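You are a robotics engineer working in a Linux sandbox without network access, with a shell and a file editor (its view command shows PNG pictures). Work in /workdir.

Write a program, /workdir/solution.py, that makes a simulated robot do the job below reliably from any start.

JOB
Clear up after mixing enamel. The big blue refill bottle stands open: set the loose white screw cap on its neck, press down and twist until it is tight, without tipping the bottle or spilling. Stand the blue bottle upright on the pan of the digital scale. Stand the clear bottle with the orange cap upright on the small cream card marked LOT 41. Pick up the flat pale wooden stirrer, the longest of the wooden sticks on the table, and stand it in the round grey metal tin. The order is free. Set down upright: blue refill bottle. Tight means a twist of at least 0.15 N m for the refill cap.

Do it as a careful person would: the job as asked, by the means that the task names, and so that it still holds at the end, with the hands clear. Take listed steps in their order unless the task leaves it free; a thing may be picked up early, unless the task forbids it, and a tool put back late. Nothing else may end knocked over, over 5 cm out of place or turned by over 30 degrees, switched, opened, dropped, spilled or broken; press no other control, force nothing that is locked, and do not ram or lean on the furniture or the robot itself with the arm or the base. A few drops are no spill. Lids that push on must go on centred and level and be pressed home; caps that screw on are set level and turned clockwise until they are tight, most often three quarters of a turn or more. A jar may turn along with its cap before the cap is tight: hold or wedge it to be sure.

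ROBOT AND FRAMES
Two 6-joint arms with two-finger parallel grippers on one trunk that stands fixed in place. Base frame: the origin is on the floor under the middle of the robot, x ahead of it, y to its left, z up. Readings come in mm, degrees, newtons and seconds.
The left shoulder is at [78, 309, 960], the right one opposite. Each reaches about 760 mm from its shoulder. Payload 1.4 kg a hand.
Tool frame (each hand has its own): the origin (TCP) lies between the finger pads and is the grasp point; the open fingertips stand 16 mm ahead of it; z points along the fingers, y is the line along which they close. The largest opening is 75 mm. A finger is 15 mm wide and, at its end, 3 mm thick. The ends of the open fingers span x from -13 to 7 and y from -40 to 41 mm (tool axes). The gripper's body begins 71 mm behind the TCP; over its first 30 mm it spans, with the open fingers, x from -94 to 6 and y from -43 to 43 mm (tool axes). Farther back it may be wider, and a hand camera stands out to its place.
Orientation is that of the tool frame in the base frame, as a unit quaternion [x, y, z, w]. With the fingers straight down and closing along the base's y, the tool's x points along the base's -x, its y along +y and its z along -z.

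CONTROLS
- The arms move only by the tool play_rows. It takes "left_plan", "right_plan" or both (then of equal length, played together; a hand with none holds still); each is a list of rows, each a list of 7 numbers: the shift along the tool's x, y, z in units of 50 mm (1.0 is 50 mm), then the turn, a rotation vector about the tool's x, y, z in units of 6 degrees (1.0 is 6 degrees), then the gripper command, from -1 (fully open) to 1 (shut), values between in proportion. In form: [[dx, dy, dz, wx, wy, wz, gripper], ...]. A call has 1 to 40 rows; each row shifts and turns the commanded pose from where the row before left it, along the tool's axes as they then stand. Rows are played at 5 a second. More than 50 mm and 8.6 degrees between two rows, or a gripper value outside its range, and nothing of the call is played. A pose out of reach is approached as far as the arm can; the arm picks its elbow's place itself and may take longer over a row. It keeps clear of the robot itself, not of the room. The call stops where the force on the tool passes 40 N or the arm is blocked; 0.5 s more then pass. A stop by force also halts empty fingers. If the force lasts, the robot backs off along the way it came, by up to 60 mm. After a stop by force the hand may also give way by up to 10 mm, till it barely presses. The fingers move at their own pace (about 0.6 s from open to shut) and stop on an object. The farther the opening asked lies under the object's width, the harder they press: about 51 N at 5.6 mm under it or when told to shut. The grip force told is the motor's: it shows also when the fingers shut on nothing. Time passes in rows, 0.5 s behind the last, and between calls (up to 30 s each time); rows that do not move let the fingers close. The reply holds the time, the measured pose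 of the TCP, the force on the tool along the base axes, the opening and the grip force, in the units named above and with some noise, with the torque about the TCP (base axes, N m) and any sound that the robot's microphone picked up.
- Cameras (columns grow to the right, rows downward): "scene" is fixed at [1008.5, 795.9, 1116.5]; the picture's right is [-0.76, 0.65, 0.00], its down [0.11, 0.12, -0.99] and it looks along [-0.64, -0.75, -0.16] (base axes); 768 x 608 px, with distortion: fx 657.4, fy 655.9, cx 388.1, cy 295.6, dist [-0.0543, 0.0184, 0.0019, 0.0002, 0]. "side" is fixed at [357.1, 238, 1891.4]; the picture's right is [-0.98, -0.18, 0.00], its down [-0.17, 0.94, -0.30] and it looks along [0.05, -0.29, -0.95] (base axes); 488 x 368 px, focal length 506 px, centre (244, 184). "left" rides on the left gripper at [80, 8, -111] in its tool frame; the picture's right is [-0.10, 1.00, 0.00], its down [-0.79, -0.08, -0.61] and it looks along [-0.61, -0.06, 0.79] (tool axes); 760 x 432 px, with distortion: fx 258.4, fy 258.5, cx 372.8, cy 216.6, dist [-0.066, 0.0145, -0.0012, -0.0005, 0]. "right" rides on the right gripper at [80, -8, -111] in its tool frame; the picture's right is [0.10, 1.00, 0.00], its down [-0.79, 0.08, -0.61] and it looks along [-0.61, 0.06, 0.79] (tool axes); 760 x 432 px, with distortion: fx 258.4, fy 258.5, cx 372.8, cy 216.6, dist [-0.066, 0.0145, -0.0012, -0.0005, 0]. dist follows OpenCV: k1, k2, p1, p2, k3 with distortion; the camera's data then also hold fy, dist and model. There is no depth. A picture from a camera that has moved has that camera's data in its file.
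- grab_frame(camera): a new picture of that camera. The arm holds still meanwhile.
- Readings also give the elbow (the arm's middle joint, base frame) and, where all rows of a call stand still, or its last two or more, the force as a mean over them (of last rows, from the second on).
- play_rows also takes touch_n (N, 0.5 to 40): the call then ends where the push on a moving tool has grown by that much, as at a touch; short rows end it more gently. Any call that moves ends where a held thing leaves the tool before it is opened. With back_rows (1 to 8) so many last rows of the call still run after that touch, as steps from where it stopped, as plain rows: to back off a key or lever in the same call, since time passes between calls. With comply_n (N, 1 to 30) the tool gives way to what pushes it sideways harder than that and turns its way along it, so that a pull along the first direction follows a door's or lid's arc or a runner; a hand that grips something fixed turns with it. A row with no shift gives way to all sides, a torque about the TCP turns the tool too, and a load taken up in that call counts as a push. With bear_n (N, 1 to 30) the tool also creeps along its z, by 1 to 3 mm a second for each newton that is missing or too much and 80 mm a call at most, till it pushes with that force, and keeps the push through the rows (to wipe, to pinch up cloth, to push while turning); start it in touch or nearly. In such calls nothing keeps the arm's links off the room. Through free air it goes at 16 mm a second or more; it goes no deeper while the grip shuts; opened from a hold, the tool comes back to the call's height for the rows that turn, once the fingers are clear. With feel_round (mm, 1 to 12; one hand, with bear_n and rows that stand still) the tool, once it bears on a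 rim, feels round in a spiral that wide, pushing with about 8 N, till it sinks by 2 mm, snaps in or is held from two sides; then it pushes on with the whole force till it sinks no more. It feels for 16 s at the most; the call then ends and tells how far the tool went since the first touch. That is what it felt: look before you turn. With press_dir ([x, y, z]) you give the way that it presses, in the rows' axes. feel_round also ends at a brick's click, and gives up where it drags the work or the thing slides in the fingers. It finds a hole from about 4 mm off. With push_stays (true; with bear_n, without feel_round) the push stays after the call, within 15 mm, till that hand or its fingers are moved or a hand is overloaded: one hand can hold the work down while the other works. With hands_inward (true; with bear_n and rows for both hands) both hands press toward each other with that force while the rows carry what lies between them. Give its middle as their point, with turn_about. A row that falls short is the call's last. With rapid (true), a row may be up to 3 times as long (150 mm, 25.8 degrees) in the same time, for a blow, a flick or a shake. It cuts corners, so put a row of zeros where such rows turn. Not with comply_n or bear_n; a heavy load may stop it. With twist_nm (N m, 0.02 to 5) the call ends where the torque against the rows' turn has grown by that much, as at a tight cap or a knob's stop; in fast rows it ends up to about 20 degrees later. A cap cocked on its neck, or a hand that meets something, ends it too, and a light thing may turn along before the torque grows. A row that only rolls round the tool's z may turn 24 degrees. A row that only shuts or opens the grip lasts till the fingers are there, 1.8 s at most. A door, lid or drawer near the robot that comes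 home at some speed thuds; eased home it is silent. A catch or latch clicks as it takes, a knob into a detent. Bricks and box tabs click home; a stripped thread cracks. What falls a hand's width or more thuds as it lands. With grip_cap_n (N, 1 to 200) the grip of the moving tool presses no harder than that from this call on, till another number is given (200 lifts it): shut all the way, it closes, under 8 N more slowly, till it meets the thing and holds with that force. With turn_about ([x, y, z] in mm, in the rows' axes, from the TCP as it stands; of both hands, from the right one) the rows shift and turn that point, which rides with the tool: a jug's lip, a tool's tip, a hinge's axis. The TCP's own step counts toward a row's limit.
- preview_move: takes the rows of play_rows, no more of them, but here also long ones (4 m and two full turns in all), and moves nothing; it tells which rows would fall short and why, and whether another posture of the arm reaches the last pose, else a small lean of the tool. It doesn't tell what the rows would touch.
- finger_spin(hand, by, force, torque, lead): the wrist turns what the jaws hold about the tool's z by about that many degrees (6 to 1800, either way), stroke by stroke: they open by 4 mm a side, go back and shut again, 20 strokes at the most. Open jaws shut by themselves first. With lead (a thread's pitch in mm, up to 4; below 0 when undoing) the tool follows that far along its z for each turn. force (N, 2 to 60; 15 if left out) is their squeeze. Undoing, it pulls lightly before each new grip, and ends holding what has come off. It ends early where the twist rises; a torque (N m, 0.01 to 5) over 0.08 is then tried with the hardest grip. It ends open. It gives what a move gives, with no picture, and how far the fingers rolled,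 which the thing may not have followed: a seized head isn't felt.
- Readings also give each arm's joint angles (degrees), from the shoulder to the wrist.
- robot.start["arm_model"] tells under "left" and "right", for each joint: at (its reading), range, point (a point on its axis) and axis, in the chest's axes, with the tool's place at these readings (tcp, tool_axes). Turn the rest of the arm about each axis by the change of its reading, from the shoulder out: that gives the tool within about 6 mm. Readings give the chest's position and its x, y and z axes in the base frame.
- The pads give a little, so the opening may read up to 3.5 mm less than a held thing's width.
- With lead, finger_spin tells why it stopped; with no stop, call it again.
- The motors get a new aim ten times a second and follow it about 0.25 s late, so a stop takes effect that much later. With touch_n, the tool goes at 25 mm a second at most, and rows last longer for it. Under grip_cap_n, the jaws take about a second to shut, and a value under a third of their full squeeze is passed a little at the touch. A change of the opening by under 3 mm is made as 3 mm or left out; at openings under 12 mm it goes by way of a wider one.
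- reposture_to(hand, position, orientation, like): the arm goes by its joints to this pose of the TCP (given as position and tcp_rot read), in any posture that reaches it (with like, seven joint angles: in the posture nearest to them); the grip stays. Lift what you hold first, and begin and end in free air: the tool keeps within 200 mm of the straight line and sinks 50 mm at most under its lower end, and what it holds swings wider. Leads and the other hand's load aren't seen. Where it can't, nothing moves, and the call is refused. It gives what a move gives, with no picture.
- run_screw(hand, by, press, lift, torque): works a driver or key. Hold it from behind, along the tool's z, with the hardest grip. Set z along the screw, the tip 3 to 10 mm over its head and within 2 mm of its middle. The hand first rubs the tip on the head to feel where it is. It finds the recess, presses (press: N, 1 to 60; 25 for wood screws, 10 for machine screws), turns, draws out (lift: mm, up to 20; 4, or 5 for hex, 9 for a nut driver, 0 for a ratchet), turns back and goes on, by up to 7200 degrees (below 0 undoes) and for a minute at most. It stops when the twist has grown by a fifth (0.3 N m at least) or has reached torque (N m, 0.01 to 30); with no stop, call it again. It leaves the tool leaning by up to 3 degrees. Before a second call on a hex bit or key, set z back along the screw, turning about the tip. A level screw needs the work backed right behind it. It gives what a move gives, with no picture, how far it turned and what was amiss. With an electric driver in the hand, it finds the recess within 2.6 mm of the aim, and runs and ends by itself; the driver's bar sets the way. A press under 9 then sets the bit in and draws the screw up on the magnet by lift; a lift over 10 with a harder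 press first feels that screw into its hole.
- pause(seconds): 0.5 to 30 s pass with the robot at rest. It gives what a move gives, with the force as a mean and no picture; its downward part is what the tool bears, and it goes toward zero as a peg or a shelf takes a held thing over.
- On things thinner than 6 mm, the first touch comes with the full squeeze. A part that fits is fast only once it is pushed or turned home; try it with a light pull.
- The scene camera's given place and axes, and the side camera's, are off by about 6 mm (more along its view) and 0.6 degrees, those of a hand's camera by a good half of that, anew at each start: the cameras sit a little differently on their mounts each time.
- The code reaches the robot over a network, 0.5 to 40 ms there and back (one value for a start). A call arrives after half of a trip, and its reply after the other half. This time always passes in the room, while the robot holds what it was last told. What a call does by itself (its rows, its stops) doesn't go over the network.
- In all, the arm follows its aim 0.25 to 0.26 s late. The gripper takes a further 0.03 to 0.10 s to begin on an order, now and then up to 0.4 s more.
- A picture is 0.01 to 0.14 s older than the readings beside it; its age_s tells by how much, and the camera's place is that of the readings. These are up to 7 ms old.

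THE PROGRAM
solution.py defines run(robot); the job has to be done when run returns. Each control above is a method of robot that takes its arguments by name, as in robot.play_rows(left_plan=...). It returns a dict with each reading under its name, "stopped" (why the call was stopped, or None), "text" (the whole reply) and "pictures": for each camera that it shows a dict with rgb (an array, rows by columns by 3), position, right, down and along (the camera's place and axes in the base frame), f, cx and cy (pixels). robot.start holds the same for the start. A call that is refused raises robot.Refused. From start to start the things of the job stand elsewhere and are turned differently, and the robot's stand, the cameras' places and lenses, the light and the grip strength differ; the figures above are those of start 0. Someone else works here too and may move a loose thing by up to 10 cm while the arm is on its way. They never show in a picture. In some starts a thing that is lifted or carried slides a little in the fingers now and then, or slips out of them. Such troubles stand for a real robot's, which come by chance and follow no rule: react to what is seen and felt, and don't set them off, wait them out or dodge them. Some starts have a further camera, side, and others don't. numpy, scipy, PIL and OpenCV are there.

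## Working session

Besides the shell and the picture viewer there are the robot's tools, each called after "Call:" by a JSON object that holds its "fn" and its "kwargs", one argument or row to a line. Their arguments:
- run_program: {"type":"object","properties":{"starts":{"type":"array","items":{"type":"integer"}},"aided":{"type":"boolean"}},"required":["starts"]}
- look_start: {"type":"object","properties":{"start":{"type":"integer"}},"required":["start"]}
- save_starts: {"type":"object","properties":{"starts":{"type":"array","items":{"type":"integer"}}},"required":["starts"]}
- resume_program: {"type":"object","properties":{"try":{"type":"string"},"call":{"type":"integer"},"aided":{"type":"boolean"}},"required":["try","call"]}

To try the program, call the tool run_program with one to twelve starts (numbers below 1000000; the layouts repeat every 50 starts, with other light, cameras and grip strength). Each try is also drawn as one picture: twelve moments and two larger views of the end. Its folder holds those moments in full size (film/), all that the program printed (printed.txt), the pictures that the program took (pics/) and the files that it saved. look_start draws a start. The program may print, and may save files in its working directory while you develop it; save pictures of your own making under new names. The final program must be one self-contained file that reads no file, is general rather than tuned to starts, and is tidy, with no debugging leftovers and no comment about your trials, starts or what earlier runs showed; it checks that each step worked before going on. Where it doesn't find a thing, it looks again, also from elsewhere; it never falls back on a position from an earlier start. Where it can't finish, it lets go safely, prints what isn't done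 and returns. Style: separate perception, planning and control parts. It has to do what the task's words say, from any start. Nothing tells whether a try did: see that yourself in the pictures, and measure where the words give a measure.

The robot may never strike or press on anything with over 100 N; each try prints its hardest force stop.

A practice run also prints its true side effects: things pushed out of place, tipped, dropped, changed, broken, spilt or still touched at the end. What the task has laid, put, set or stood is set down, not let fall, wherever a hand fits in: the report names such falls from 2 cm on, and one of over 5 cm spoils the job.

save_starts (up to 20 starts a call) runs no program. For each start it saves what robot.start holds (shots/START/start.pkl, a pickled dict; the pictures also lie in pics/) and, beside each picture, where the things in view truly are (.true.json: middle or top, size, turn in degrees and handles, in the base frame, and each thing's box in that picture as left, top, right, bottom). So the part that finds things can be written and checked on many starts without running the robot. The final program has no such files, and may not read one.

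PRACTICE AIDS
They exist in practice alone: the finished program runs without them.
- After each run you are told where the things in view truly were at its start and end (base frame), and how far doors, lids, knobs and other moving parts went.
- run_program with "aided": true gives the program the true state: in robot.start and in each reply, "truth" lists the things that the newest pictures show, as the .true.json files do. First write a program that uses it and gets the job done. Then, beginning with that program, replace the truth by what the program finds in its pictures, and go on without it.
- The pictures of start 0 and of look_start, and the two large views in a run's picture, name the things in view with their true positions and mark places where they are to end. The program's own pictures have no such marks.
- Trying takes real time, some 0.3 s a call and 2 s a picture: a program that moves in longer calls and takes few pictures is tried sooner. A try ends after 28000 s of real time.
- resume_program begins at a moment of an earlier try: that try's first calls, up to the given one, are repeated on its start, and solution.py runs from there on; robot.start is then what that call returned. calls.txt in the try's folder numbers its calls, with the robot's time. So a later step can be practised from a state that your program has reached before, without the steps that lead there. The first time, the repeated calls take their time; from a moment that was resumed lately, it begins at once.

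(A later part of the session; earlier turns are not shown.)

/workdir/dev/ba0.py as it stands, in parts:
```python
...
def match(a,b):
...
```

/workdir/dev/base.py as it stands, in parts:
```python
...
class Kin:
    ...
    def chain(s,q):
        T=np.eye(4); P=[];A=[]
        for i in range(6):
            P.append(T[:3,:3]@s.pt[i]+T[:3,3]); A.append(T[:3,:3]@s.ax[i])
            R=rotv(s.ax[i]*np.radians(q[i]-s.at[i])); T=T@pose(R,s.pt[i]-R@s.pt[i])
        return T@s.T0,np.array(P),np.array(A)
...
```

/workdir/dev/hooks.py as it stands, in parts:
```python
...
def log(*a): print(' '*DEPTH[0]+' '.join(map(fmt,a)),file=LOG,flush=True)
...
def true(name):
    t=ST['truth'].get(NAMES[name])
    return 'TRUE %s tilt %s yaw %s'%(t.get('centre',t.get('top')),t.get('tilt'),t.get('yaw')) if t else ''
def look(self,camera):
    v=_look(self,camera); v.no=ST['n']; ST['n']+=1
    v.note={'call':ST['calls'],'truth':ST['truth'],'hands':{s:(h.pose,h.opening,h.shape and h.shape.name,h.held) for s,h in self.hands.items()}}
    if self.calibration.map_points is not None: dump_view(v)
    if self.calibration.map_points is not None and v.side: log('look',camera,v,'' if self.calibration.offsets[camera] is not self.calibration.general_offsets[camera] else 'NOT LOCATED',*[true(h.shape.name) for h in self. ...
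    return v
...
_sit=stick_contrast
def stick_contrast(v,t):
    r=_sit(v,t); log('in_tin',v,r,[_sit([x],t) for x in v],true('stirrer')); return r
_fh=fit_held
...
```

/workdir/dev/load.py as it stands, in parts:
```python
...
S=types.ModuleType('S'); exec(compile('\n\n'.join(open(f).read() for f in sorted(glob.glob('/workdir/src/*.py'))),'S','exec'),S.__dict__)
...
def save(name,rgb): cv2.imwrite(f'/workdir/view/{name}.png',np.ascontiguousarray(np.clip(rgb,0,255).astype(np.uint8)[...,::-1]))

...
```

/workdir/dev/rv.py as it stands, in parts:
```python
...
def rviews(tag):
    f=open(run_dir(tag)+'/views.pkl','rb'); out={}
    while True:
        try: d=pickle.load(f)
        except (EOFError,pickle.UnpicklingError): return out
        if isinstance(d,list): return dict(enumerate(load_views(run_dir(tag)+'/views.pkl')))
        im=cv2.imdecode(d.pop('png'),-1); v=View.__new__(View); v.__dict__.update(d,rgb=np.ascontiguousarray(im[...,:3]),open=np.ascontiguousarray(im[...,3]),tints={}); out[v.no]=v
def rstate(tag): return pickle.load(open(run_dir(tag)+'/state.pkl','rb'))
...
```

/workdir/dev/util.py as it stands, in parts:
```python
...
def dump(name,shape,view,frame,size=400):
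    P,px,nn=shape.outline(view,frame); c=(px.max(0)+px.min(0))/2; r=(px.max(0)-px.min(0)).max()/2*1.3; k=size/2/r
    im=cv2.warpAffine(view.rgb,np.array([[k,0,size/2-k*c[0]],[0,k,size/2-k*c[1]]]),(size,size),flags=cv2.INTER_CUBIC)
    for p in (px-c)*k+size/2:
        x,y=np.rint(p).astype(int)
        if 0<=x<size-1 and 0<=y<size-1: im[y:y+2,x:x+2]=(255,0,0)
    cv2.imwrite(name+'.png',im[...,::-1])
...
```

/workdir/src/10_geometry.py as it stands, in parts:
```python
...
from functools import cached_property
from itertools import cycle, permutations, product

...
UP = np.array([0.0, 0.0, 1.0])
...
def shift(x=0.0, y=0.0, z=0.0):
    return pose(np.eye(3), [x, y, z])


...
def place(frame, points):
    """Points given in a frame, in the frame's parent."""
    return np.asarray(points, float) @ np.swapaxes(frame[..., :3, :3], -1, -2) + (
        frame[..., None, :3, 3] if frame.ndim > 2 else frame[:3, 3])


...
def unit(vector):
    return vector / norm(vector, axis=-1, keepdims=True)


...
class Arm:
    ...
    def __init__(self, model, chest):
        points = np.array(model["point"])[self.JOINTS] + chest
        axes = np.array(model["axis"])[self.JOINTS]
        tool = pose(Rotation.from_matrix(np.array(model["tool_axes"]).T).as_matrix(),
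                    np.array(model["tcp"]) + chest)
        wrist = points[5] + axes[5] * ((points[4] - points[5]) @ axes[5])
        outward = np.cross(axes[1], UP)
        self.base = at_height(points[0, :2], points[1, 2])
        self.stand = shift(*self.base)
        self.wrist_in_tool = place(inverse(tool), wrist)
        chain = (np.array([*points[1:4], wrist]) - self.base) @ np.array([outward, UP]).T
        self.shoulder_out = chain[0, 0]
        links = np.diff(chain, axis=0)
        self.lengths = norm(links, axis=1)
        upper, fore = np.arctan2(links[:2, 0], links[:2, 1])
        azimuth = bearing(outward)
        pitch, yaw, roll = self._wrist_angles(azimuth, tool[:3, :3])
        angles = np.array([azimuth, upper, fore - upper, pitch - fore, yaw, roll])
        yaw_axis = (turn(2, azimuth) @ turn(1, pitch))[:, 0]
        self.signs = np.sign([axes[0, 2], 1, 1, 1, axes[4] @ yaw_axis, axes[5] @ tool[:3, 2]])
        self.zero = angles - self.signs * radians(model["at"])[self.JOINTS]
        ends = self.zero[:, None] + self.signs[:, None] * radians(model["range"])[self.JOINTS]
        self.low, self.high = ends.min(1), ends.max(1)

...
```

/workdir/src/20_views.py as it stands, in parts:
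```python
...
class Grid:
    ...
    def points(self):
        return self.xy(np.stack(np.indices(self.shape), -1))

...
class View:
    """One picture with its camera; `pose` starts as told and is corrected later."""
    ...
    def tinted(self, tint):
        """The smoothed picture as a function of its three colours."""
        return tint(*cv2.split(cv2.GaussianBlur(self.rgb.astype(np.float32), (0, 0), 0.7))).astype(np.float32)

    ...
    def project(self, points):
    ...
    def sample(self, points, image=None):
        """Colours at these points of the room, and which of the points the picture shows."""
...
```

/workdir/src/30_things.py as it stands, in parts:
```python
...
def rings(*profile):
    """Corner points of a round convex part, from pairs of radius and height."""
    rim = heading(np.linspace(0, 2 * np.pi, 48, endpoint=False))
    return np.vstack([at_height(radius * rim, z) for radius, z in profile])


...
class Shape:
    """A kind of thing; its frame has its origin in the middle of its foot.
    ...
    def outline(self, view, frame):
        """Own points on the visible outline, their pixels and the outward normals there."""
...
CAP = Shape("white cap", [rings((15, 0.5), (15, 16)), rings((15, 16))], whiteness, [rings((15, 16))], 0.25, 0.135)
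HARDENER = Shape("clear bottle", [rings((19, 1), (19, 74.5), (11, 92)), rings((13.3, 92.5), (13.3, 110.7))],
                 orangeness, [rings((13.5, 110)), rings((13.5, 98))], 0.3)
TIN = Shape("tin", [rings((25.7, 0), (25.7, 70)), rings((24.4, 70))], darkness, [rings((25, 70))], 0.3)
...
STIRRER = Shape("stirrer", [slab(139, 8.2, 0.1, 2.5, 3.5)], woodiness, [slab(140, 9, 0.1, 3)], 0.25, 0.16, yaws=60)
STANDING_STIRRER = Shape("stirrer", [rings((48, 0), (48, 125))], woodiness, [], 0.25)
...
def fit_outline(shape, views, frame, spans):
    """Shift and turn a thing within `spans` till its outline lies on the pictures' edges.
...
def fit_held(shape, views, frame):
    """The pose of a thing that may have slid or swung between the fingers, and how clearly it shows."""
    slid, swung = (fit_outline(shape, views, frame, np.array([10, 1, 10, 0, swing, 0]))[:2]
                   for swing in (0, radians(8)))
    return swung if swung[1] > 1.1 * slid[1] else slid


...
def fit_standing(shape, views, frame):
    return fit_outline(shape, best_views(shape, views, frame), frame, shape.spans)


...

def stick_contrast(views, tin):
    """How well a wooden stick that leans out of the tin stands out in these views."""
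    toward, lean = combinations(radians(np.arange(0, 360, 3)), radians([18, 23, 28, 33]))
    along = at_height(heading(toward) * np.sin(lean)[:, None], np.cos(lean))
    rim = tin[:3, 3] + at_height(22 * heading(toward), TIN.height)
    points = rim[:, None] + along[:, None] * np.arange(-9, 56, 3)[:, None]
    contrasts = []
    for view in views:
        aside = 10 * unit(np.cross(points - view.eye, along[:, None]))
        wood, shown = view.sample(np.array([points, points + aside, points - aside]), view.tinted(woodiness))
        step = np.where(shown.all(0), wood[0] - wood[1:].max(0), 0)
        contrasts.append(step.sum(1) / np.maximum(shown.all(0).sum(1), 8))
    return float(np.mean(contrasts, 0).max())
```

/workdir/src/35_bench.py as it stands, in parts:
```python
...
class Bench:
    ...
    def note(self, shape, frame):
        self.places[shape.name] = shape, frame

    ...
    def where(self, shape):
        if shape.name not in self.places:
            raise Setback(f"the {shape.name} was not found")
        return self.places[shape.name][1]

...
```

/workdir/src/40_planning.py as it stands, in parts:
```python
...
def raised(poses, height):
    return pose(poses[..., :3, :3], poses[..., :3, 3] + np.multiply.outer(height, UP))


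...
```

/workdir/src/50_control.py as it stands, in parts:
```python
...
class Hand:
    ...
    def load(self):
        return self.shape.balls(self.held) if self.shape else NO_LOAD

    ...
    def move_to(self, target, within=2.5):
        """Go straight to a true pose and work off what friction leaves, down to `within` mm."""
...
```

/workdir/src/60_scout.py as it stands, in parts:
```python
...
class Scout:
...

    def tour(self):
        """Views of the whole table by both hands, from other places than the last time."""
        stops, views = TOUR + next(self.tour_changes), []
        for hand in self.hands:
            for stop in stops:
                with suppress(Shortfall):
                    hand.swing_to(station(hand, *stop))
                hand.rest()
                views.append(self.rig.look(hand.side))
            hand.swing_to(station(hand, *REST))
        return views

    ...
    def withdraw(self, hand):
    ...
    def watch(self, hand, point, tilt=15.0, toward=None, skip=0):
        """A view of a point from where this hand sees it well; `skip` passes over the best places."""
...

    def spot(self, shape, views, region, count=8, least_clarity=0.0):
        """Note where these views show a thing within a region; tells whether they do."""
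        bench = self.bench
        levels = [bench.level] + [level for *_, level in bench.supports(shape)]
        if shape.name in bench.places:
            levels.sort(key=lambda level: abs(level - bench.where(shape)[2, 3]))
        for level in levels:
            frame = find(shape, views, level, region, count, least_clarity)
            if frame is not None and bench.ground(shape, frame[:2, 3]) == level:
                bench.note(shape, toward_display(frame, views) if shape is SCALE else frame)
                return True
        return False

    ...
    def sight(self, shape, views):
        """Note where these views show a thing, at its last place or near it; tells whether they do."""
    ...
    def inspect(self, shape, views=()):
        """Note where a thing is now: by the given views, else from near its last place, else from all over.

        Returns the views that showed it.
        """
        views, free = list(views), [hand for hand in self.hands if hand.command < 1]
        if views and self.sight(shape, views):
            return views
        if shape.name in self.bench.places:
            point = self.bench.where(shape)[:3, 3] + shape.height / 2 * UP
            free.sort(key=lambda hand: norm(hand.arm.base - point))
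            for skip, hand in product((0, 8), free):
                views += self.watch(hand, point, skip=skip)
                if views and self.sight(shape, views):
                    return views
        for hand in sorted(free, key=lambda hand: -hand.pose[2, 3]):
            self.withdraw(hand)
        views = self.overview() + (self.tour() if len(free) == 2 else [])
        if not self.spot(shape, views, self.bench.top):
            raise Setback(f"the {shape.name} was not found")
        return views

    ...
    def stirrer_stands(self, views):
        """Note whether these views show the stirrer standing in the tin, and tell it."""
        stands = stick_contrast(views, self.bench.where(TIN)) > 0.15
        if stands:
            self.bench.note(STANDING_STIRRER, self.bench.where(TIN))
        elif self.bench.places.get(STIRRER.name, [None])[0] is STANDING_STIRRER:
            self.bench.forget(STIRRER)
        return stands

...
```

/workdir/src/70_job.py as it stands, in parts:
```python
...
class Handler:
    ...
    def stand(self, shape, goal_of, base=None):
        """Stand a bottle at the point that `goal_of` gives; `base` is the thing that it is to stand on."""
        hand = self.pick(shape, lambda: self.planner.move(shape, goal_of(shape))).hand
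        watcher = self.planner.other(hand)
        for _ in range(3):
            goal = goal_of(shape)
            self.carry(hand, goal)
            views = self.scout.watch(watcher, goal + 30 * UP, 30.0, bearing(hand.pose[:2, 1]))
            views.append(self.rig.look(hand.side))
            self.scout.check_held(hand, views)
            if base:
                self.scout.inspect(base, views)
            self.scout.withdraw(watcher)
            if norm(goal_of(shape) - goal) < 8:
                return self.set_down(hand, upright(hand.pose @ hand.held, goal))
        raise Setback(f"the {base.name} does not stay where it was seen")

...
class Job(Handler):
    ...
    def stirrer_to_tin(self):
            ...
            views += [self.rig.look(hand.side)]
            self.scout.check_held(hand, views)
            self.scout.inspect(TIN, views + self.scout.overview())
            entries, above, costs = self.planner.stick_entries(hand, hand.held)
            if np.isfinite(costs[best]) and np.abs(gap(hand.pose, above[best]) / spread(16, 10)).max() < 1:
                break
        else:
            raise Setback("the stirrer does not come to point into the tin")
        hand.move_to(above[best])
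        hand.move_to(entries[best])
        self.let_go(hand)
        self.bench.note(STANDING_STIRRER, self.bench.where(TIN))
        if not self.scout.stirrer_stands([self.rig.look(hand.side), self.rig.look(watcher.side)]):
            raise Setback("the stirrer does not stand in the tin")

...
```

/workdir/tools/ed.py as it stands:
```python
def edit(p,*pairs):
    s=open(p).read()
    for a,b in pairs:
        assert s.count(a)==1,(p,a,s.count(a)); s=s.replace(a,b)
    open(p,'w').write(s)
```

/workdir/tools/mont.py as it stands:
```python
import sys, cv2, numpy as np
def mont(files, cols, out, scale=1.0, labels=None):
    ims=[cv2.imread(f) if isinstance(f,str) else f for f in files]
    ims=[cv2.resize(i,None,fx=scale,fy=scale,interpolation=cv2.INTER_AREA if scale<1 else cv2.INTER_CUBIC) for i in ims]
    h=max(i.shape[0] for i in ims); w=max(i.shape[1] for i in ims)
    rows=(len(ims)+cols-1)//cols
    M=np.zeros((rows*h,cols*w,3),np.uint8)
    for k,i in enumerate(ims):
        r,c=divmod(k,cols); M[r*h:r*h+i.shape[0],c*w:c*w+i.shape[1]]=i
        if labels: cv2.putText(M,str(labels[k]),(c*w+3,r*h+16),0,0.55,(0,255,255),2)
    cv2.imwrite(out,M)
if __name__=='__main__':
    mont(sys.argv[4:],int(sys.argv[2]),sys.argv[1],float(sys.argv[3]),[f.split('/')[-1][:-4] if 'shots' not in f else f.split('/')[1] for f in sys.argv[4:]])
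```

View /workdir/view/a.png

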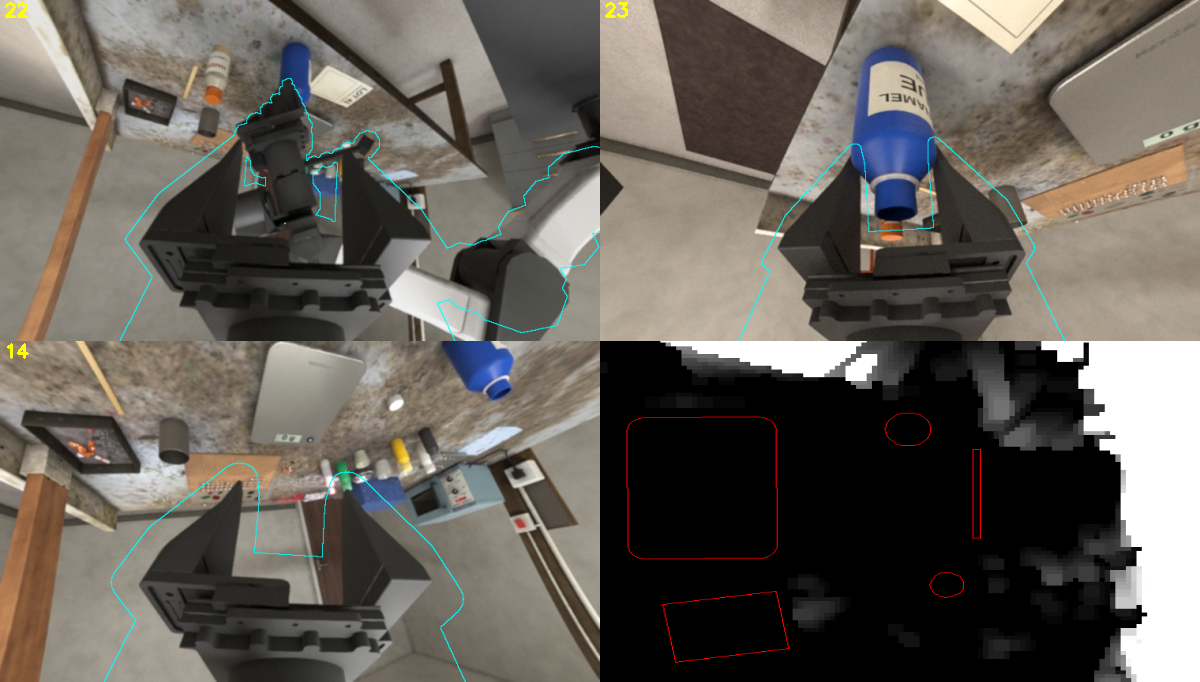

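```bash
cd /workdir && python3 - <<'E'
import sys; sys.path.insert(0,'tools')
from ed import edit
edit('src/10_geometry.py',("from itertools import cycle,","from itertools import chain, cycle,"),("""        chain = (np.array([*points[1:4], wrist]) - self.base) @ np.array([outward, UP]).T
        self.shoulder_out = chain[0, 0]
        links = np.diff(chain, axis=0)""","""        joints = (np.array([*points[1:4], wrist]) - self.base) @ np.array([outward, UP]).T
        self.shoulder_out = joints[0, 0]
        links = np.diff(joints, axis=0)"""))
edit('src/30_things.py',('''def stick_contrast(views, tin):
    """How well a wooden stick that leans out of the tin stands out in these views."""''','''def stick_contrast(view, tin):
    """How well a wooden stick that leans out of the tin stands out in this view."""'''),
('''    contrasts = []
    for view in views:
        aside = 10 * unit(np.cross(points - view.eye, along[:, None]))
        wood, shown = view.sample(np.array([points, points + aside, points - aside]), view.tinted(woodiness))
        step = np.where(shown.all(0), wood[0] - wood[1:].max(0), 0)
        contrasts.append(step.sum(1) / np.maximum(shown.all(0).sum(1), 8))
    return float(np.mean(contrasts, 0).max())
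''','''    aside = 10 * unit(np.cross(points - view.eye, along[:, None]))
    wood, shown = view.sample(np.array([points, points + aside, points - aside]), view.tinted(woodiness))
    step = np.where(shown.all(0), wood[0] - wood[1:].max(0), 0)
    return float(np.max(step.sum(1) / np.maximum(shown.all(0).sum(1), 8)))
'''))
edit('src/60_scout.py',('''    def spot(self, shape''','''    def views_of(self, point):
        """Views of a point by the free hands, each from another place and taken only when it is asked for."""
        free = sorted(self.free_hands(), key=lambda hand: norm(hand.arm.base - point))
        for skip, hand in product((0, 8), free):
            yield from self.watch(hand, point, skip=skip)

    def spot(self, shape'''),
('''    def tour(self):''','''    def free_hands(self):
        return [hand for hand in self.hands if hand.command < 1]

    def tour(self):'''),
('''        views, free = list(views), [hand for hand in self.hands if hand.command < 1]
''','''        views, free = list(views), self.free_hands()
'''),
('''            point = self.bench.where(shape)[:3, 3] + shape.height / 2 * UP
            free.sort(key=lambda hand: norm(hand.arm.base - point))
            for skip, hand in product((0, 8), free):
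                views += self.watch(hand, point, skip=skip)
                if views and self.sight(shape, views):
                    return views
''','''            for view in self.views_of(self.bench.where(shape)[:3, 3] + shape.height / 2 * UP):
                views.append(view)
                if self.sight(shape, views):
                    return views
'''),
('''        """Note whether these views show the stirrer standing in the tin, and tell it."""
        stands = stick_contrast(views, self.bench.where(TIN)) > 0.15
        if stands:
            self.bench.note(STANDING_STIRRER, self.bench.where(TIN))
''','''        """Note whether the stirrer stands in the tin, by these views or else by closer ones, and tell it."""
        tin = self.bench.where(TIN)
        views = chain(views, self.views_of(tin[:3, 3] + STANDING_STIRRER.height * UP))
        stands = any(stick_contrast(view, tin) > 0.3 for view in views)
        if stands:
            self.bench.note(STANDING_STIRRER, tin)
'''))
edit('src/70_job.py',('''        hand.move_to(above[best])
        hand.move_to(entries[best])''','''        self.scout.withdraw(watcher)
        hand.move_to(above[best])
        hand.move_to(entries[best])'''),
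("stirrer_stands([self.rig.look(hand.side), self.rig.look(watcher.side)])","stirrer_stands([self.rig.look(hand.side)])"))
edit('dev/hooks.py',("log('in_tin',v,r,[_sit([x],t) for x in v],true('stirrer'))","log('in_tin',v,r,true('stirrer'))"))
print('edits ok')
E
./build.sh dev/hooks.py; cat dev/load.py | head -30
cat > dev/heldstat.py <<'E'
from rv import *
import re
NAMES={'blue bottle':'blue refill bottle','white cap':'refill cap','clear bottle':'hardener bottle','stirrer':'wooden stirrer'}
data=[]
for d in sorted(glob.glob('/workdir/runs/02[789]*')+glob.glob('/workdir/runs/03*')):
    tag=d.split('/')[-1]
    try: V=rviews(tag); S=rstate(tag)
    except Exception as e: continue
    table=S['cal']['table']; capped=False
    for l in open(d+'/log.txt'):
        s=l.strip()
        if s.startswith('> tighten_cap'): capped=True
        m=re.match(r'held (blue bottle|clear bottle|stirrer) \(([^)]*)\)',s)
        if not m: continue
        vs=[V[int(x[1:])] for x in m[2].split()]; own=vs[-1]; P,op,n,held=own.note['hands'][own.side]
        t=own.note['truth'].get(NAMES[m[1]])
        if not t: continue
        sh={'blue bottle':'BOTTLE' if capped else 'OPEN_BOTTLE','clear bottle':'HARDENER','stirrer':'STIRRER'}[m[1]]
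        for v in vs: v.note=None
        data.append((tag,sh,vs,P,held,t,table))
pickle.dump([(a,b,[v.__dict__ for v in vs],*r) for a,b,vs,*r in data],open('/tmp/held.pkl','wb')); print(len(data))
E
python3 dev/heldstat.py
```

```text
edits ok
import sys,pickle,json,glob,time; sys.path.insert(0,'/workdir'); sys.path.insert(0,'/workdir/tools')
import types
S=types.ModuleType('S'); exec(compile('\n\n'.join(open(f).read() for f in sorted(glob.glob('/workdir/src/*.py'))),'S','exec'),S.__dict__)
globals().update({k:v for k,v in S.__dict__.items() if not k.startswith('__')})
from mont import mont
np.set_printoptions(suppress=True,precision=1,linewidth=160)
def load_views(f):
    out=[]
    for d in pickle.load(open(f,'rb')):
        v=View.__new__(View); v.__dict__.update({k:x for k,x in d.items() if k!='specks'}); v.tints={}; out.append(v)
    return out
def start(n): 
    import os
    return pickle.load(open('/workdir/shots/%d/start.pkl'%(n if os.path.exists('/workdir/shots/%d'%n) else n%50),'rb'))
def arms_of(st): return {s:Arm(st['arm_model'][s],np.array(st['chest position'])) for s in SIDES}
def start_views(st):
    A=arms_of(st); return [View(st['pictures'][s],s,A[s].angles(st[s+'_joint angles'])) for s in SIDES]
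def truth0(n):
    th={}
    for k in (n%50,)+tuple(int(x.split('/')[-1]) for x in glob.glob('/workdir/shots/*') if int(x.split('/')[-1])%50==n%50):
        for f in glob.glob(f'/workdir/shots/{k}/pics/*.true.json'):
            for t in json.load(open(f))['things']: th[t['name']]=t
    return th
import os
def survey_of(n):
    f=f'/workdir/cache/cal{n}.pkl'
    if not os.path.exists(f): f=sorted(glob.glob(f'/workdir/runs/*_start{n}/cal.pkl'))[-1]
    return load_views(f.replace('cal','views')), pickle.load(open(f,'rb'))
SURVEYED=[0,1,3,5,6,8,13,14,20,26,29,30,47]
def save(name,rgb): cv2.imwrite(f'/workdir/view/{name}.png',np.ascontiguousarray(np.clip(rgb,0,255).astype(np.uint8)[...,::-1]))
103
```

```bash
cd /workdir && cat > dev/heldtest.py <<'E'
from load import *
D=[]
for a,b,vs,*r in pickle.load(open('/tmp/held.pkl','rb')):
    W=[]
    for d in vs:
        v=View.__new__(View); v.__dict__.update(d); W.append(v)
    D.append((a,globals()[b],W,*r))
def multi(shape,views,frame,drops=(0,10,20),spans=(7,1,7)):
    fits=[fit_outline(shape,views,raised(frame,-float(d)),np.array([*spans,0,0,0]))[:2] for d in drops]
    return max(fits,key=lambda f:f[1])
if __name__=='__main__':
  for name,mid in (('blue',66.5),('clear',54)):
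    for own in (False,True):
        E={s:[] for s in (0,8,16,24)}; C=[]; O=[]
        for tag,sh,vs,P,held,t,table in D:
            if not sh.name.startswith(name): continue
            f=P@held; z=t['centre'][2]-mid+table-760
            W=vs[-1:] if own else vs
            O.append(fit_held(sh,W,f)[0][2,3]-z)
            for s in E:
                g=raised(f,z+s-f[2,3]); r,c=multi(sh,W,g); E[s].append(r[2,3]-z)
                if s==0: C.append(c)
                if abs(r[2,3]-z)>6: print('   ',tag,name,own,s,(r[:3,3]-g[:3,3]).round(1),'c%.2f'%c)
        print(name,'own' if own else 'two','n',len(C),'clar',np.round(np.percentile(C,[0,10,50]),2).tolist(),'old',np.percentile(O,[0,10,50,90,100]),*[(s,np.percentile(e,[0,10,50,90,100])) for s,e in E.items()],sep=' ')
E
time python3 dev/heldtest.py | cut -c1-330 | tail -50
```

```text
    030_start1623 blue True 24 [-2.4  0.6  2.3] c0.47
    030_start1623 blue True 16 [-1.9  0.4  8.9] c0.49
    030_start1623 blue True 24 [-1.7  0.3  0.7] c0.49
    030_start1724 blue True 16 [-2.5  1.1  9.8] c0.42
    030_start1724 blue True 24 [-1.9  0.8  0.2] c0.44
    030_start1724 blue True 16 [-1.1  0.6  8.1] c0.43
    030_start1724 blue True 24 [-1.2  0.4  0. ] c0.43
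    030_start1825 blue True 16 [ 0.9 -1.3  6.9] c0.53
    030_start1825 blue True 24 [ 0.9 -1.2 -1.3] c0.53
blue own n 50 clar [0.26, 0.29, 0.38] old [-2.  -0.1  0.5  1.3 24.3] (0, array([-2.1, -0.1,  0.5,  1.3,  1.5])) (8, array([-2.2, -0.2,  0.5,  1.3, 16.1])) (16, array([-0.8,  0.3, 22.9, 25.5, 26.4])) (24, array([-0.7,  0.3, 22.7, 24.9, 26.3]))
    027_start47 clear False 24 [ 0.9  0.7 -2.8] c0.35
    027_start6 clear False 16 [-0.9 -0.4  4.9] c0.37
    027_start6 clear False 24 [-1.  -0.6 -3.1] c0.37
    028_start4 clear False 16 [-1.3 -1.3  5.2] c0.27
    028_start4 clear False 24 [-1.2 -1.1 -3.1] c0.27
    028_start47 clear False 24 [ 0.3  0.8 -3.3] c0.27
    028_start6 clear False 16 [-1.5 -0.3  4.7] c0.36
    028_start6 clear False 24 [-1.7 -0.4 -3.1] c0.37
    029_start10 clear False 24 [-0.1  0.5 -2.6] c0.23
    029_start15 clear False 24 [ 0.5  0.3 -2.8] c0.23
    030_start1319 clear False 16 [-0.8 -1.6  5.2] c0.31
    030_start1319 clear False 24 [-0.9 -1.5 -2.7] c0.32
clear two n 27 clar [0.19, 0.22, 0.27] old [1.1 2.8 4.2 4.8 5.1] (0, array([0.7, 2.9, 4.3, 4.8, 5. ])) (8, array([0.8, 2.9, 4.3, 4.8, 5.1])) (16, array([ 0.9,  3.2,  4.3, 20.8, 21.2])) (24, array([ 2.3,  3.3,  4.5, 21.2, 21.4]))
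    027_start20 clear True 8 [  5.9  -3.6 -16.8] c0.23
    027_start35 clear True 16 [-0.3  0.5  6.4] c0.43
    027_start35 clear True 24 [-0.3  0.5 -1.6] c0.43
    027_start47 clear True 24 [ 3.8  3.2 -6.6] c0.39
    027_start6 clear True 16 [-1.5 -0.9  5.5] c0.42
    027_start6 clear True 24 [-1.2 -0.7 -2.7] c0.41
    027_start8 clear True 24 [-1.  -0.1  9. ] c0.40
    028_start3 clear True 24 [0.3 1.3 6.2] c0.31
    028_start47 clear True 16 [1.4 1.5 3.5] c0.31
    028_start47 clear True 24 [2.6 1.4 8.5] c0.36
    028_start6 clear True 16 [-1.9 -0.6  5.1] c0.43
    028_start6 clear True 24 [-2.  -0.8 -2.8] c0.42
    028_start7 clear True 24 [-0.5  0.2  8. ] c0.29
    029_start10 clear True 24 [2.5 3.2 2.1] c0.29
    029_start12 clear True 0 [ 4.1  3.8 -6.8] c0.33
    029_start12 clear True 8 [  3.9   3.7 -14.5] c0.33
    029_start12 clear True 16 [  4.2   3.9 -23.2] c0.30
    029_start12 clear True 24 [  4.1   3.6 -30.6] c0.31
    029_start13 clear True 16 [  6.6   0.9 -22.7] c0.27
    029_start15 clear True 24 [1.  0.9 6.8] c0.25
    029_start16 clear True 0 [ 4.   5.6 -6.9] c0.36
    029_start16 clear True 8 [  4.5   6.  -15.7] c0.37
    029_start16 clear True 16 [  4.2   5.6 -22.9] c0.37
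    030_start1319 clear True 24 [-1.4 -2.   9.4] c0.34
    030_start1522 clear True 24 [-0.8 -0.3  7.6] c0.25
    030_start1623 clear True 24 [ 3.5  5.9 -2.4] c0.28
clear own n 27 clar [0.2, 0.24, 0.28] old [-7.7 -6.3 -3.2  3.   4.4] (0, array([-6.9, -5.8, -3.7,  2.5,  4.6])) (8, array([-8.8, -6.1, -3.3,  3.4,  4.8])) (16, array([-7.2, -6.2, -2.3, 20.1, 22.4])) (24, array([-6.6, -4.8,  2.7, 32.2, 33.4]))
real	1m7.395s
user	1m56.984s
sys	0m0.597s
```

```bash
cd /workdir && cat > dev/heldtest2.py <<'E'
from heldtest import *
def tint_step(shape,views,frame):
    steps=[]
    for view in views:
        _,pixels,normals=shape.outline(view,frame)
        tint=view.tinted(shape.tint)
        sides=np.array([pixels-3*normals,pixels+3*normals],np.float32)
        v=cv2.remap(tint,sides,None,cv2.INTER_LINEAR); shown=cv2.remap(view.open,sides,None,cv2.INTER_NEAREST).all(0)
        steps.append((v[0]-v[1])[shown])
    s=np.concatenate(steps)
    return s.mean() if len(s) else 0
for name,mid in (('blue',66.5),('clear',54)):
    for own in (False,True):
        R=[]
        for tag,sh,vs,P,held,t,table in D:
            if not sh.name.startswith(name): continue
            f=P@held; z=t['centre'][2]-mid+table-760
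            W=vs[-1:] if own else vs
            row=[]
            for d in (0,-20,-10,10,20,28):
                g=raised(f,z+d-f[2,3]); r,c,_=fit_outline(sh,W,g,np.array([6,1,6,0,0,0])); row.append((r[2,3]-z,c,tint_step(sh,W,r)))
            R.append(row)
        R=np.array(R); good=R[:,0]
        bad=np.where(np.abs(R[:,1:,0]-good[:,None,0])>5,1,np.nan)
        np.set_printoptions(precision=2)
        print(name,'own' if own else 'two','good tint',np.percentile(good[:,2],[0,10,50,100]))
        for nm,sc in (('c',R[...,1]),('t',R[...,2]),('c*t',R[...,1]*R[...,2]),('c+t',R[...,1]+R[...,2]),('c+2t',R[...,1]+2*R[...,2])):
            ratio=np.nanmax(np.nan_to_num(sc[:,1:]*bad,nan=-1),1)/sc[:,0]; print('   ',nm,np.sort(ratio)[::-1][:8])
E
time python3 dev/heldtest2.py
```

```text
blue two good tint [0.28 0.29 0.45 0.83]
    c [1.25 1.21 1.17 1.17 1.16 1.14 1.13 1.11]
    t [1.09 0.93 0.92 0.87 0.85 0.81 0.76 0.75]
    c*t [0.85 0.83 0.82 0.79 0.64 0.63 0.63 0.59]
    c+t [0.97 0.91 0.91 0.9  0.85 0.81 0.79 0.78]
    c+2t [1.01 0.92 0.89 0.85 0.85 0.78 0.76 0.75]
blue own good tint [-0.03  0.11  0.27  0.92]
    c [1.87 1.7  1.6  1.59 1.52 1.5  1.42 1.37]
    t [3.61 2.8  2.71 2.49 2.38 2.22 2.14 2.13]
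    c*t [3.27 1.89 1.76 1.71 1.67 1.61 1.6  1.4 ]
    c+t [1.55 1.39 1.35 1.31 1.29 1.28 1.26 1.21]
    c+2t [2.29 1.94 1.64 1.63 1.42 1.41 1.33 1.31]
clear two good tint [-0.09  0.    0.06  0.14]
    c [1.19 1.19 1.18 1.14 1.07 1.02 1.01 1.01]
    t [25.5   5.53  4.87  4.38  3.79  2.91  2.7   2.2 ]
    c*t [13.84  4.47  4.05  2.89  1.98  1.58  1.56  1.39]
    c+t [1.46 1.38 1.25 1.16 1.12 1.04 0.98 0.97]
    c+2t [2.61 1.79 1.76 1.59 1.46 1.41 1.25 1.17]
clear own good tint [-0.08  0.04  0.27  0.41]
    c [1.5  1.47 1.32 1.29 1.26 1.25 1.25 1.21]
    t [5.78 0.99 0.82 0.76 0.36 0.31 0.27 0.23]
    c*t [5.72 0.9  0.81 0.68 0.32 0.24 0.22 0.2 ]
    c+t [3.01 1.36 1.25 1.06 0.95 0.82 0.76 0.68]
    c+2t [8.91 1.49 1.47 0.98 0.96 0.82 0.54 0.52]
real	0m42.593s
user	1m2.456s
sys	0m4.103s
```

```bash
cd /workdir && cat > dev/heldtest3.py <<'E'
from heldtest import *
def fh(shape,views,frame,side,swings):
    best,most=frame,0.0
    for drop,swing in product((0.0,14.0),swings):
        found,clarity,_=fit_outline(shape,views,raised(frame,-drop),np.array([side,1,8,0,swing,0]))
        if clarity>1.1*most and found[2,3]<frame[2,3]+6: best,most=found,clarity
    return best,most
for name,mid in (('blue',66.5),('clear',54)):
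    for own,side,sw in ((True,2,(0,)),(False,8,(0,radians(8)))):
        E={s:[] for s in (0,9,18)}; C=[]
        for tag,sh,vs,P,held,t,table in D:
            if not sh.name.startswith(name): continue
            f=P@held; z=t['centre'][2]-mid+table-760
            for s in E:
                g=raised(f,z+s-f[2,3]); r,c=fh(sh,vs[-1:] if own else vs,g,side,sw); E[s].append(r[2,3]-z); C.append(c)
        print(name,'own' if own else 'two','clar',np.round(np.percentile(C,[0,10,50]),2).tolist())
        for s,e in E.items(): e=np.sort(e); print('    ',s,e[:4],np.median(e).round(1),e[-6:])
for tag,sh,vs,P,held,t,table in D:
    if sh is STIRRER:
        f=P@held; a=fit_held(sh,vs,f); b=fh(sh,vs,f,8,(0,radians(8))); T=np.array(t['centre'])+[0,0,table-760]
        print(tag[3:],*['%s c%.2f'%((place(x[0],[0,0,2])-T).round(0),x[1]) for x in ((f,0),a,b)])
E
time python3 dev/heldtest3.py
```

```text
blue own clar [0.25, 0.28, 0.38]
     0 [-2.2 -1.7 -0.8 -0.3] 0.5 [1.3 1.4 1.4 1.5 1.6 1.6]
     9 [-2.1 -1.7 -0.8 -0.2] 0.5 [1.3 1.3 1.4 1.6 1.7 1.7]
     18 [-1.6 -0.6 -0.2  0.1] 1.2 [23.6 23.6 23.7 23.7 23.8 24. ]
blue two clar [0.29, 0.32, 0.37]
     0 [-1.7 -0.5 -0.3 -0.3] 0.3 [0.9 1.  1.  1.2 1.3 1.6]
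     9 [-1.4 -0.3 -0.3 -0.3] 0.3 [0.9 1.  1.  1.2 1.2 1.4]
     18 [-1.4 -0.4 -0.4 -0.3] 1.5 [23.2 23.2 23.3 23.3 23.7 23.8]
clear own clar [0.18, 0.22, 0.27]
     0 [-4.7 -3.  -1.8  1. ] 2.2 [4.4 4.4 4.4 4.5 4.6 4.6]
     9 [-4.7 -2.4 -2.3  1.1] 2.5 [4.5 4.5 4.6 4.6 4.6 4.8]
     18 [1.1 1.2 1.5 1.6] 3.0 [20.6 20.7 21.  21.3 21.7 22.5]
clear two clar [0.19, 0.23, 0.28]
     0 [0.7 2.4 2.5 3.1] 4.3 [4.7 4.7 4.7 4.8 4.9 5. ]
     9 [0.9 2.2 2.8 3.1] 4.3 [4.5 4.5 4.5 4.6 5.  5.1]
     18 [2.2 2.6 3.1 3.4] 4.7 [21.  21.1 21.1 21.1 21.1 21.3]
_start20 [-4. -0.  0.] c0.00 [-4. -0.  0.] c0.00 [-4. -0.  0.] c0.00
_start35 [ 0.  2. -0.] c0.00 [-1.  2.  1.] c0.41 [-1.  2.  1.] c0.41
_start47 [1. 0. 2.] c0.00 [-1.  0. -3.] c0.44 [-1. -0. -5.] c0.44
_start8 [-0. -1. -4.] c0.00 [  1.   1. -13.] c0.41 [ -2.   4. -12.] c0.41
_start2 [ 1. -0.  1.] c0.00 [2. 2. 2.] c0.31 [2. 2. 2.] c0.31
_start3 [-4.  1.  1.] c0.00 [-3.  3.  1.] c0.29 [-3.  3.  1.] c0.29
_start4 [-6. -0.  2.] c0.00 [-4. -2. -5.] c0.28 [-5. -2. -3.] c0.29
_start47 [-0. -4.  1.] c0.00 [ 3. -3. -0.] c0.26 [ 3. -4. -3.] c0.25
_start6 [ 9. -1.  5.] c0.00 [ 9. -2. -1.] c0.35 [ 9. -2. -0.] c0.35
_start7 [-1. -8.  1.] c0.00 [ 0. -8.  0.] c0.34 [ 0. -8.  0.] c0.34
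_start10 [0. 4. 7.] c0.00 [ 5. -1. -7.] c0.23 [-4. 16.  1.] c0.23
_start10 [ 5. -2. -6.] c0.00 [  6.   1. -16.] c0.22 [  7.  -3. -12.] c0.25
_start11 [ -2.  -2. -11.] c0.00 [-3. -2. -7.] c0.32 [-2. -2. -8.] c0.32
_start12 [-2.  1. -2.] c0.00 [ 0. -4. -6.] c0.36 [ 0. -4. -5.] c0.37
_start13 [-5. -6.  1.] c0.00 [-5. -6.  1.] c0.00 [-4. -9. -1.] c0.39
_start15 [-8.  0.  2.] c0.00 [-7. -1. -2.] c0.32 [-7. -1. -2.] c0.31
_start16 [-0. -4.  1.] c0.00 [-1. -3. -0.] c0.41 [-1. -3. -0.] c0.42
_start4 [-5. -1.  1.] c0.00 [-5.  1. -1.] c0.34 [-5.  1. -1.] c0.33
_start9 [-0. -6.  4.] c0.00 [-1. -5.  1.] c0.35 [-1. -5.  1.] c0.34
_start1117 [ 1. -4. -1.] c0.00 [-2.  0.  4.] c0.24 [-0. -2.  2.] c0.24
_start1218 [ 6. -1.  2.] c0.00 [ 4. -1.  1.] c0.31 [ 4. -0.  1.] c0.31
_start1319 [-8.  2. -1.] c0.00 [-8.  1. -3.] c0.34 [-8.  1. -4.] c0.35
_start1522 [5. 3. 0.] c0.00 [ 6. -0. -1.] c0.39 [4. 4. 1.] c0.37
_start1623 [ 0. -2.  1.] c0.00 [ 2.  1. -6.] c0.27 [ 2.  1. -5.] c0.27
_start1724 [ 1. -2. -0.] c0.00 [-0. -2.  3.] c0.32 [ 0. -2.  3.] c0.32
_start1825 [ 4. -0.  0.] c0.00 [ 1. -3. -8.] c0.39 [ 1. -3. -1.] c0.40
real	0m54.213s
user	1m24.575s
sys	0m1.290s
```

```bash
cd /workdir && cat > dev/heldtest4.py <<'E'
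from heldtest import *
H=[d for d in D if d[1] is HARDENER]
print('believed-true',np.sort([ (P@held)[2,3]-(t['centre'][2]-54+table-760) for tag,sh,vs,P,held,t,table in H]))
ims=[]
for tag,sh,vs,P,held,t,table in H[:27:7]:
    f=P@held
    for v in vs:
        c=v.project(place(f,[0,0,50])); r=int(v.focal[0]*75/norm(v.eye-f[:3,3]-[0,0,50])); k=150/r
        M=np.array([[k,0,150-k*c[0]],[0,k,150-k*c[1]]]); im=cv2.warpAffine(v.rgb,M,(300,300),flags=cv2.INTER_CUBIC)
        for p in sh.outline(v,f)[1][::2]: cv2.circle(im,tuple(np.rint(M@[*p,1]).astype(int).tolist()),1,(255,0,0),-1)
        ims.append(im)
save('a',np.vstack([np.hstack(ims[0:8:2]),np.hstack(ims[1:8:2])]))
E
python3 dev/heldtest4.py
```

```text
believed-true [-0.6 -0.4 -0.4 -0.3 -0.2 -0.  -0.   0.   0.1  0.1  0.1  0.1  0.1  0.2  0.2  0.3  0.3  0.3  0.4  0.4  0.4  0.4  0.6  0.8  3.   5.6 10.7]
```

View /workdir/view/a.png

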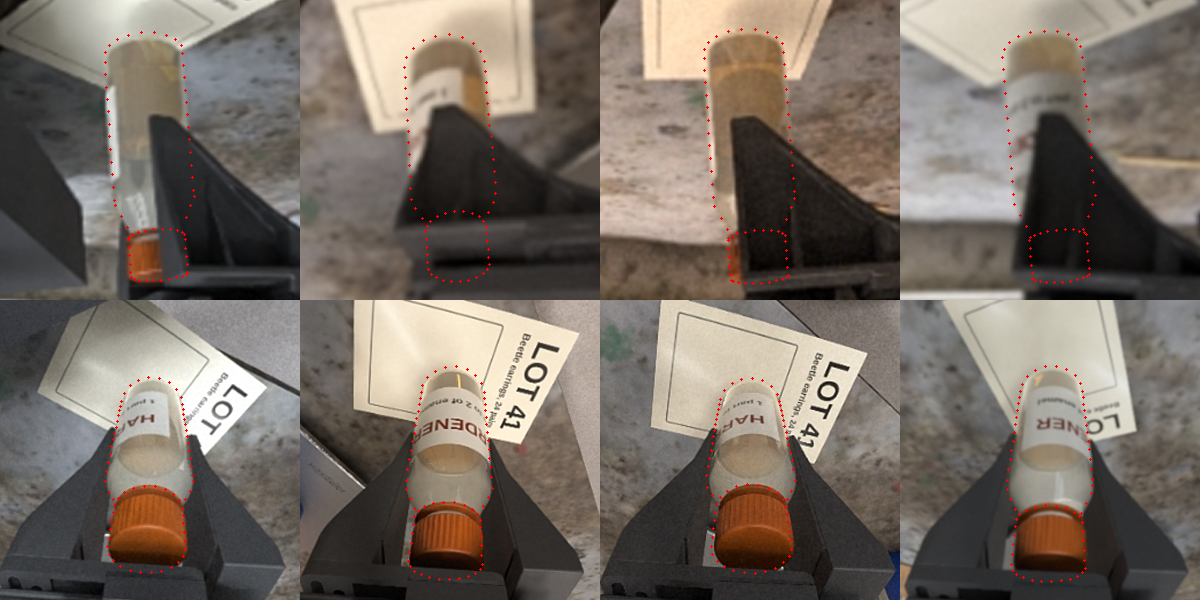

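```bash
cd /workdir && cat > dev/heldtest5.py <<'E'
from heldtest import *
from rv import rviews,rstate
import re
H=[d for d in D if d[1] is HARDENER]
ST=[]
for d in sorted(glob.glob('/workdir/runs/03*'))+sorted(glob.glob('/workdir/runs/029*'))[:4]:
    tag=d.split('/')[-1]; V=rviews(tag); n=0
    for l in open(d+'/log.txt'):
        m=re.match(r'fit clear bottle \(v(\d+)\) .*-> <(\S+) (\S+) (\S+)\|',l.strip())
        if m and n<6: ST.append((V[int(m[1])],shift(*map(float,m.groups()[1:])))); n+=1
for foot,r0 in ((1,19),(4.5,19),(5,18),(4,17.5)):
    sh=Shape("clear bottle",[rings((r0,foot),(19,foot+3),(19,74.5),(11,92)),HARDENER.parts[1]],orangeness,HARDENER.slices,0.3)
    out=[]
    for own,side in ((False,8),(True,2)):
        R=[]
        for tag,_,vs,P,held,t,table in H:
            f=P@held; z=t['centre'][2]-54+table-760; g=raised(f,z-f[2,3])
            r,c,_=fit_outline(sh,vs[-1:] if own else vs,g,np.array([side,1,8,0,0,0])); R.append((r[2,3]-z,c*10))
        out.append(np.percentile(R,[0,10,50,90,100],axis=0).T)
    R=[(norm(r[:3,3]-f[:3,3]),10*c) for v,f in ST for r,c,_ in [fit_standing(sh,[v],f)]]
    print(foot,r0,'two',*out[0],'own',*out[1],'standing',*np.percentile(R,[0,10,50,90,100],axis=0).T)
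E
python3 dev/heldtest5.py
```

```text
1 19 two [0.7 2.6 4.3 4.7 5. ] [2.  2.2 2.7 3.3 3.4] own [-4.7 -0.1  2.2  4.4  4.6] [1.8 2.3 2.7 3.5 4.5] standing [0.  0.  0.  0.  0.3] [2.6 2.8 3.5 4.1 4.7]
4.5 19 two [-1.  -0.6 -0.1  0.5  1.1] [1.8 2.2 2.7 3.1 3.4] own [-3.3 -2.5 -1.6 -0.5  2. ] [2.1 2.2 3.  3.7 4.7] standing [0.  0.  0.3 1.  2. ] [2.7 2.8 3.6 4.3 4.7]
5 18 two [-1.1 -1.  -0.5 -0.   0.2] [1.9 2.4 2.8 3.2 3.7] own [-2.  -1.4 -0.5  0.5  1.1] [1.9 2.3 2.8 3.7 4.2] standing [0.  0.  0.4 1.6 2.5] [2.6 2.8 3.6 4.1 4.5]
4 17.5 two [-1.1 -1.  -0.5  0.1  0.2] [1.8 2.5 2.8 3.2 3.8] own [-2.3 -1.4 -0.6  0.3  1. ] [1.9 2.3 2.7 3.7 4.3] standing [0.  0.  0.4 1.4 2.4] [2.5 2.8 3.6 4.2 4.6]
```

```bash
cd /workdir && python3 - <<'E'
import sys; sys.path.insert(0,'tools')
from ed import edit
edit('src/30_things.py',('''HARDENER = Shape("clear bottle", [rings((19, 1), (19, 74.5), (11, 92)), rings((13.3, 92.5), (13.3, 110.7))],
                 orangeness, [rings((13.5, 110)), rings((13.5, 98))], 0.3)''','''HARDENER_PARTS = [rings((17.5, 4), (19, 7), (19, 74.5), (11, 92)), rings((13.3, 92.5), (13.3, 110.7))]
HARDENER = Shape("clear bottle", HARDENER_PARTS, orangeness, [rings((13.5, 110)), rings((13.5, 98))], 0.3)'''),
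('''    """The pose of a thing that may have slid or swung between the fingers, and how clearly it shows."""
    slid, swung = (fit_outline(shape, views, frame, np.array([10, 1, 10, 0, swing, 0]))[:2]
                   for swing in (0, radians(8)))
    return swung if swung[1] > 1.1 * slid[1] else slid
''','''    """The pose of a thing that may have slid down or swung between the fingers, and how clearly it shows."""
    best, most = frame, 0.0
    for drop, swing in product((0, 14), (0, radians(8))):
        found, clarity, _ = fit_outline(shape, views, shift(z=-drop) @ frame, np.array([8, 1, 8, 0, swing, 0]))
        if clarity > 1.1 * most and found[2, 3] < frame[2, 3] + 3.5:
            best, most = found, clarity
    return best, most
'''))
E
cat > dev/heldtest6.py <<'E'
from heldtest import *
for name,mid in (('blue',66.5),('clear',54)):
    for own in (True,False):
        E={s:[] for s in (0,10,19)}; C=[]; M=[]
        for tag,sh,vs,P,held,t,table in D:
            if not sh.name.startswith(name): continue
            f=P@held; z=t['centre'][2]-mid+table-760
            for s in E:
                g=raised(f,z+s-f[2,3]); r,c=fit_held(sh,vs[-1:] if own else vs,g); E[s].append(r[2,3]-z); C.append(c)
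                if s==0: M.append(norm(place(r,sh.points)-place(g,sh.points),axis=1).max())
        print(name,'own' if own else 'two','clar',np.round(np.percentile(C,[0,10,50]),2).tolist(),'moved',np.sort(M)[-8:])
        for s,e in E.items(): e=np.sort(e); print('    ',s,e[:4],np.median(e).round(1),e[-6:])
E
python3 dev/heldtest6.py
```

```text
blue own clar [0.25, 0.29, 0.38] moved [2.2 2.2 2.6 2.9 3.1 4.  4.6 6.1]
     0 [-2.2 -0.6 -0.6 -0.4] 0.6 [1.3 1.3 1.4 1.5 1.6 1.6]
     10 [-0.9 -0.5 -0.5 -0.4] 0.5 [1.4 1.4 1.5 1.5 1.5 1.7]
     19 [-0.7 -0.5 -0.2 -0.2] 0.7 [20.7 21.7 21.8 22.4 22.4 22.5]
blue two clar [0.29, 0.32, 0.36] moved [1.6 1.7 1.7 1.8 2.  2.1 2.8 6.4]
     0 [-1.7 -0.5 -0.3 -0.3] 0.3 [0.9 1.  1.  1.2 1.3 1.6]
     10 [-1.8 -0.6 -0.5 -0.4] 0.3 [0.9 0.9 1.  1.3 1.4 1.6]
     19 [-1.4 -0.4 -0.3 -0.3] 0.4 [20.9 22.1 22.1 22.2 22.2 22.4]
clear own clar [0.19, 0.24, 0.3] moved [ 5.6  8.4  9.4 11.2 16.8 17.9 18.9 20.6]
     0 [-9.6 -9.5 -8.7 -8. ] -0.8 [-0.2 -0.1 -0.1  0.5  0.8  1.4]
     10 [-9.2 -7.6 -7.  -5.8] -0.6 [ 2.2  3.3  5.1  6.2  7.7 13.2]
     19 [-8.3 -3.6 -3.1 -2. ] -0.3 [17.2 18.1 19.1 20.2 20.7 22. ]
clear two clar [0.17, 0.24, 0.28] moved [1.6 1.7 1.7 1.8 1.9 2.  2.2 7.4]
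     0 [-2.6 -1.1 -1.  -1. ] -0.5 [-0.2  0.   0.   0.1  0.2  0.2]
     10 [-2.8 -1.2 -1.1 -1. ] -0.5 [-0.  -0.   0.   0.1  0.2  0.3]
     19 [-1.5 -1.  -1.  -0.8] -0.3 [16.1 16.3 16.4 16.7 16.7 16.8]
```

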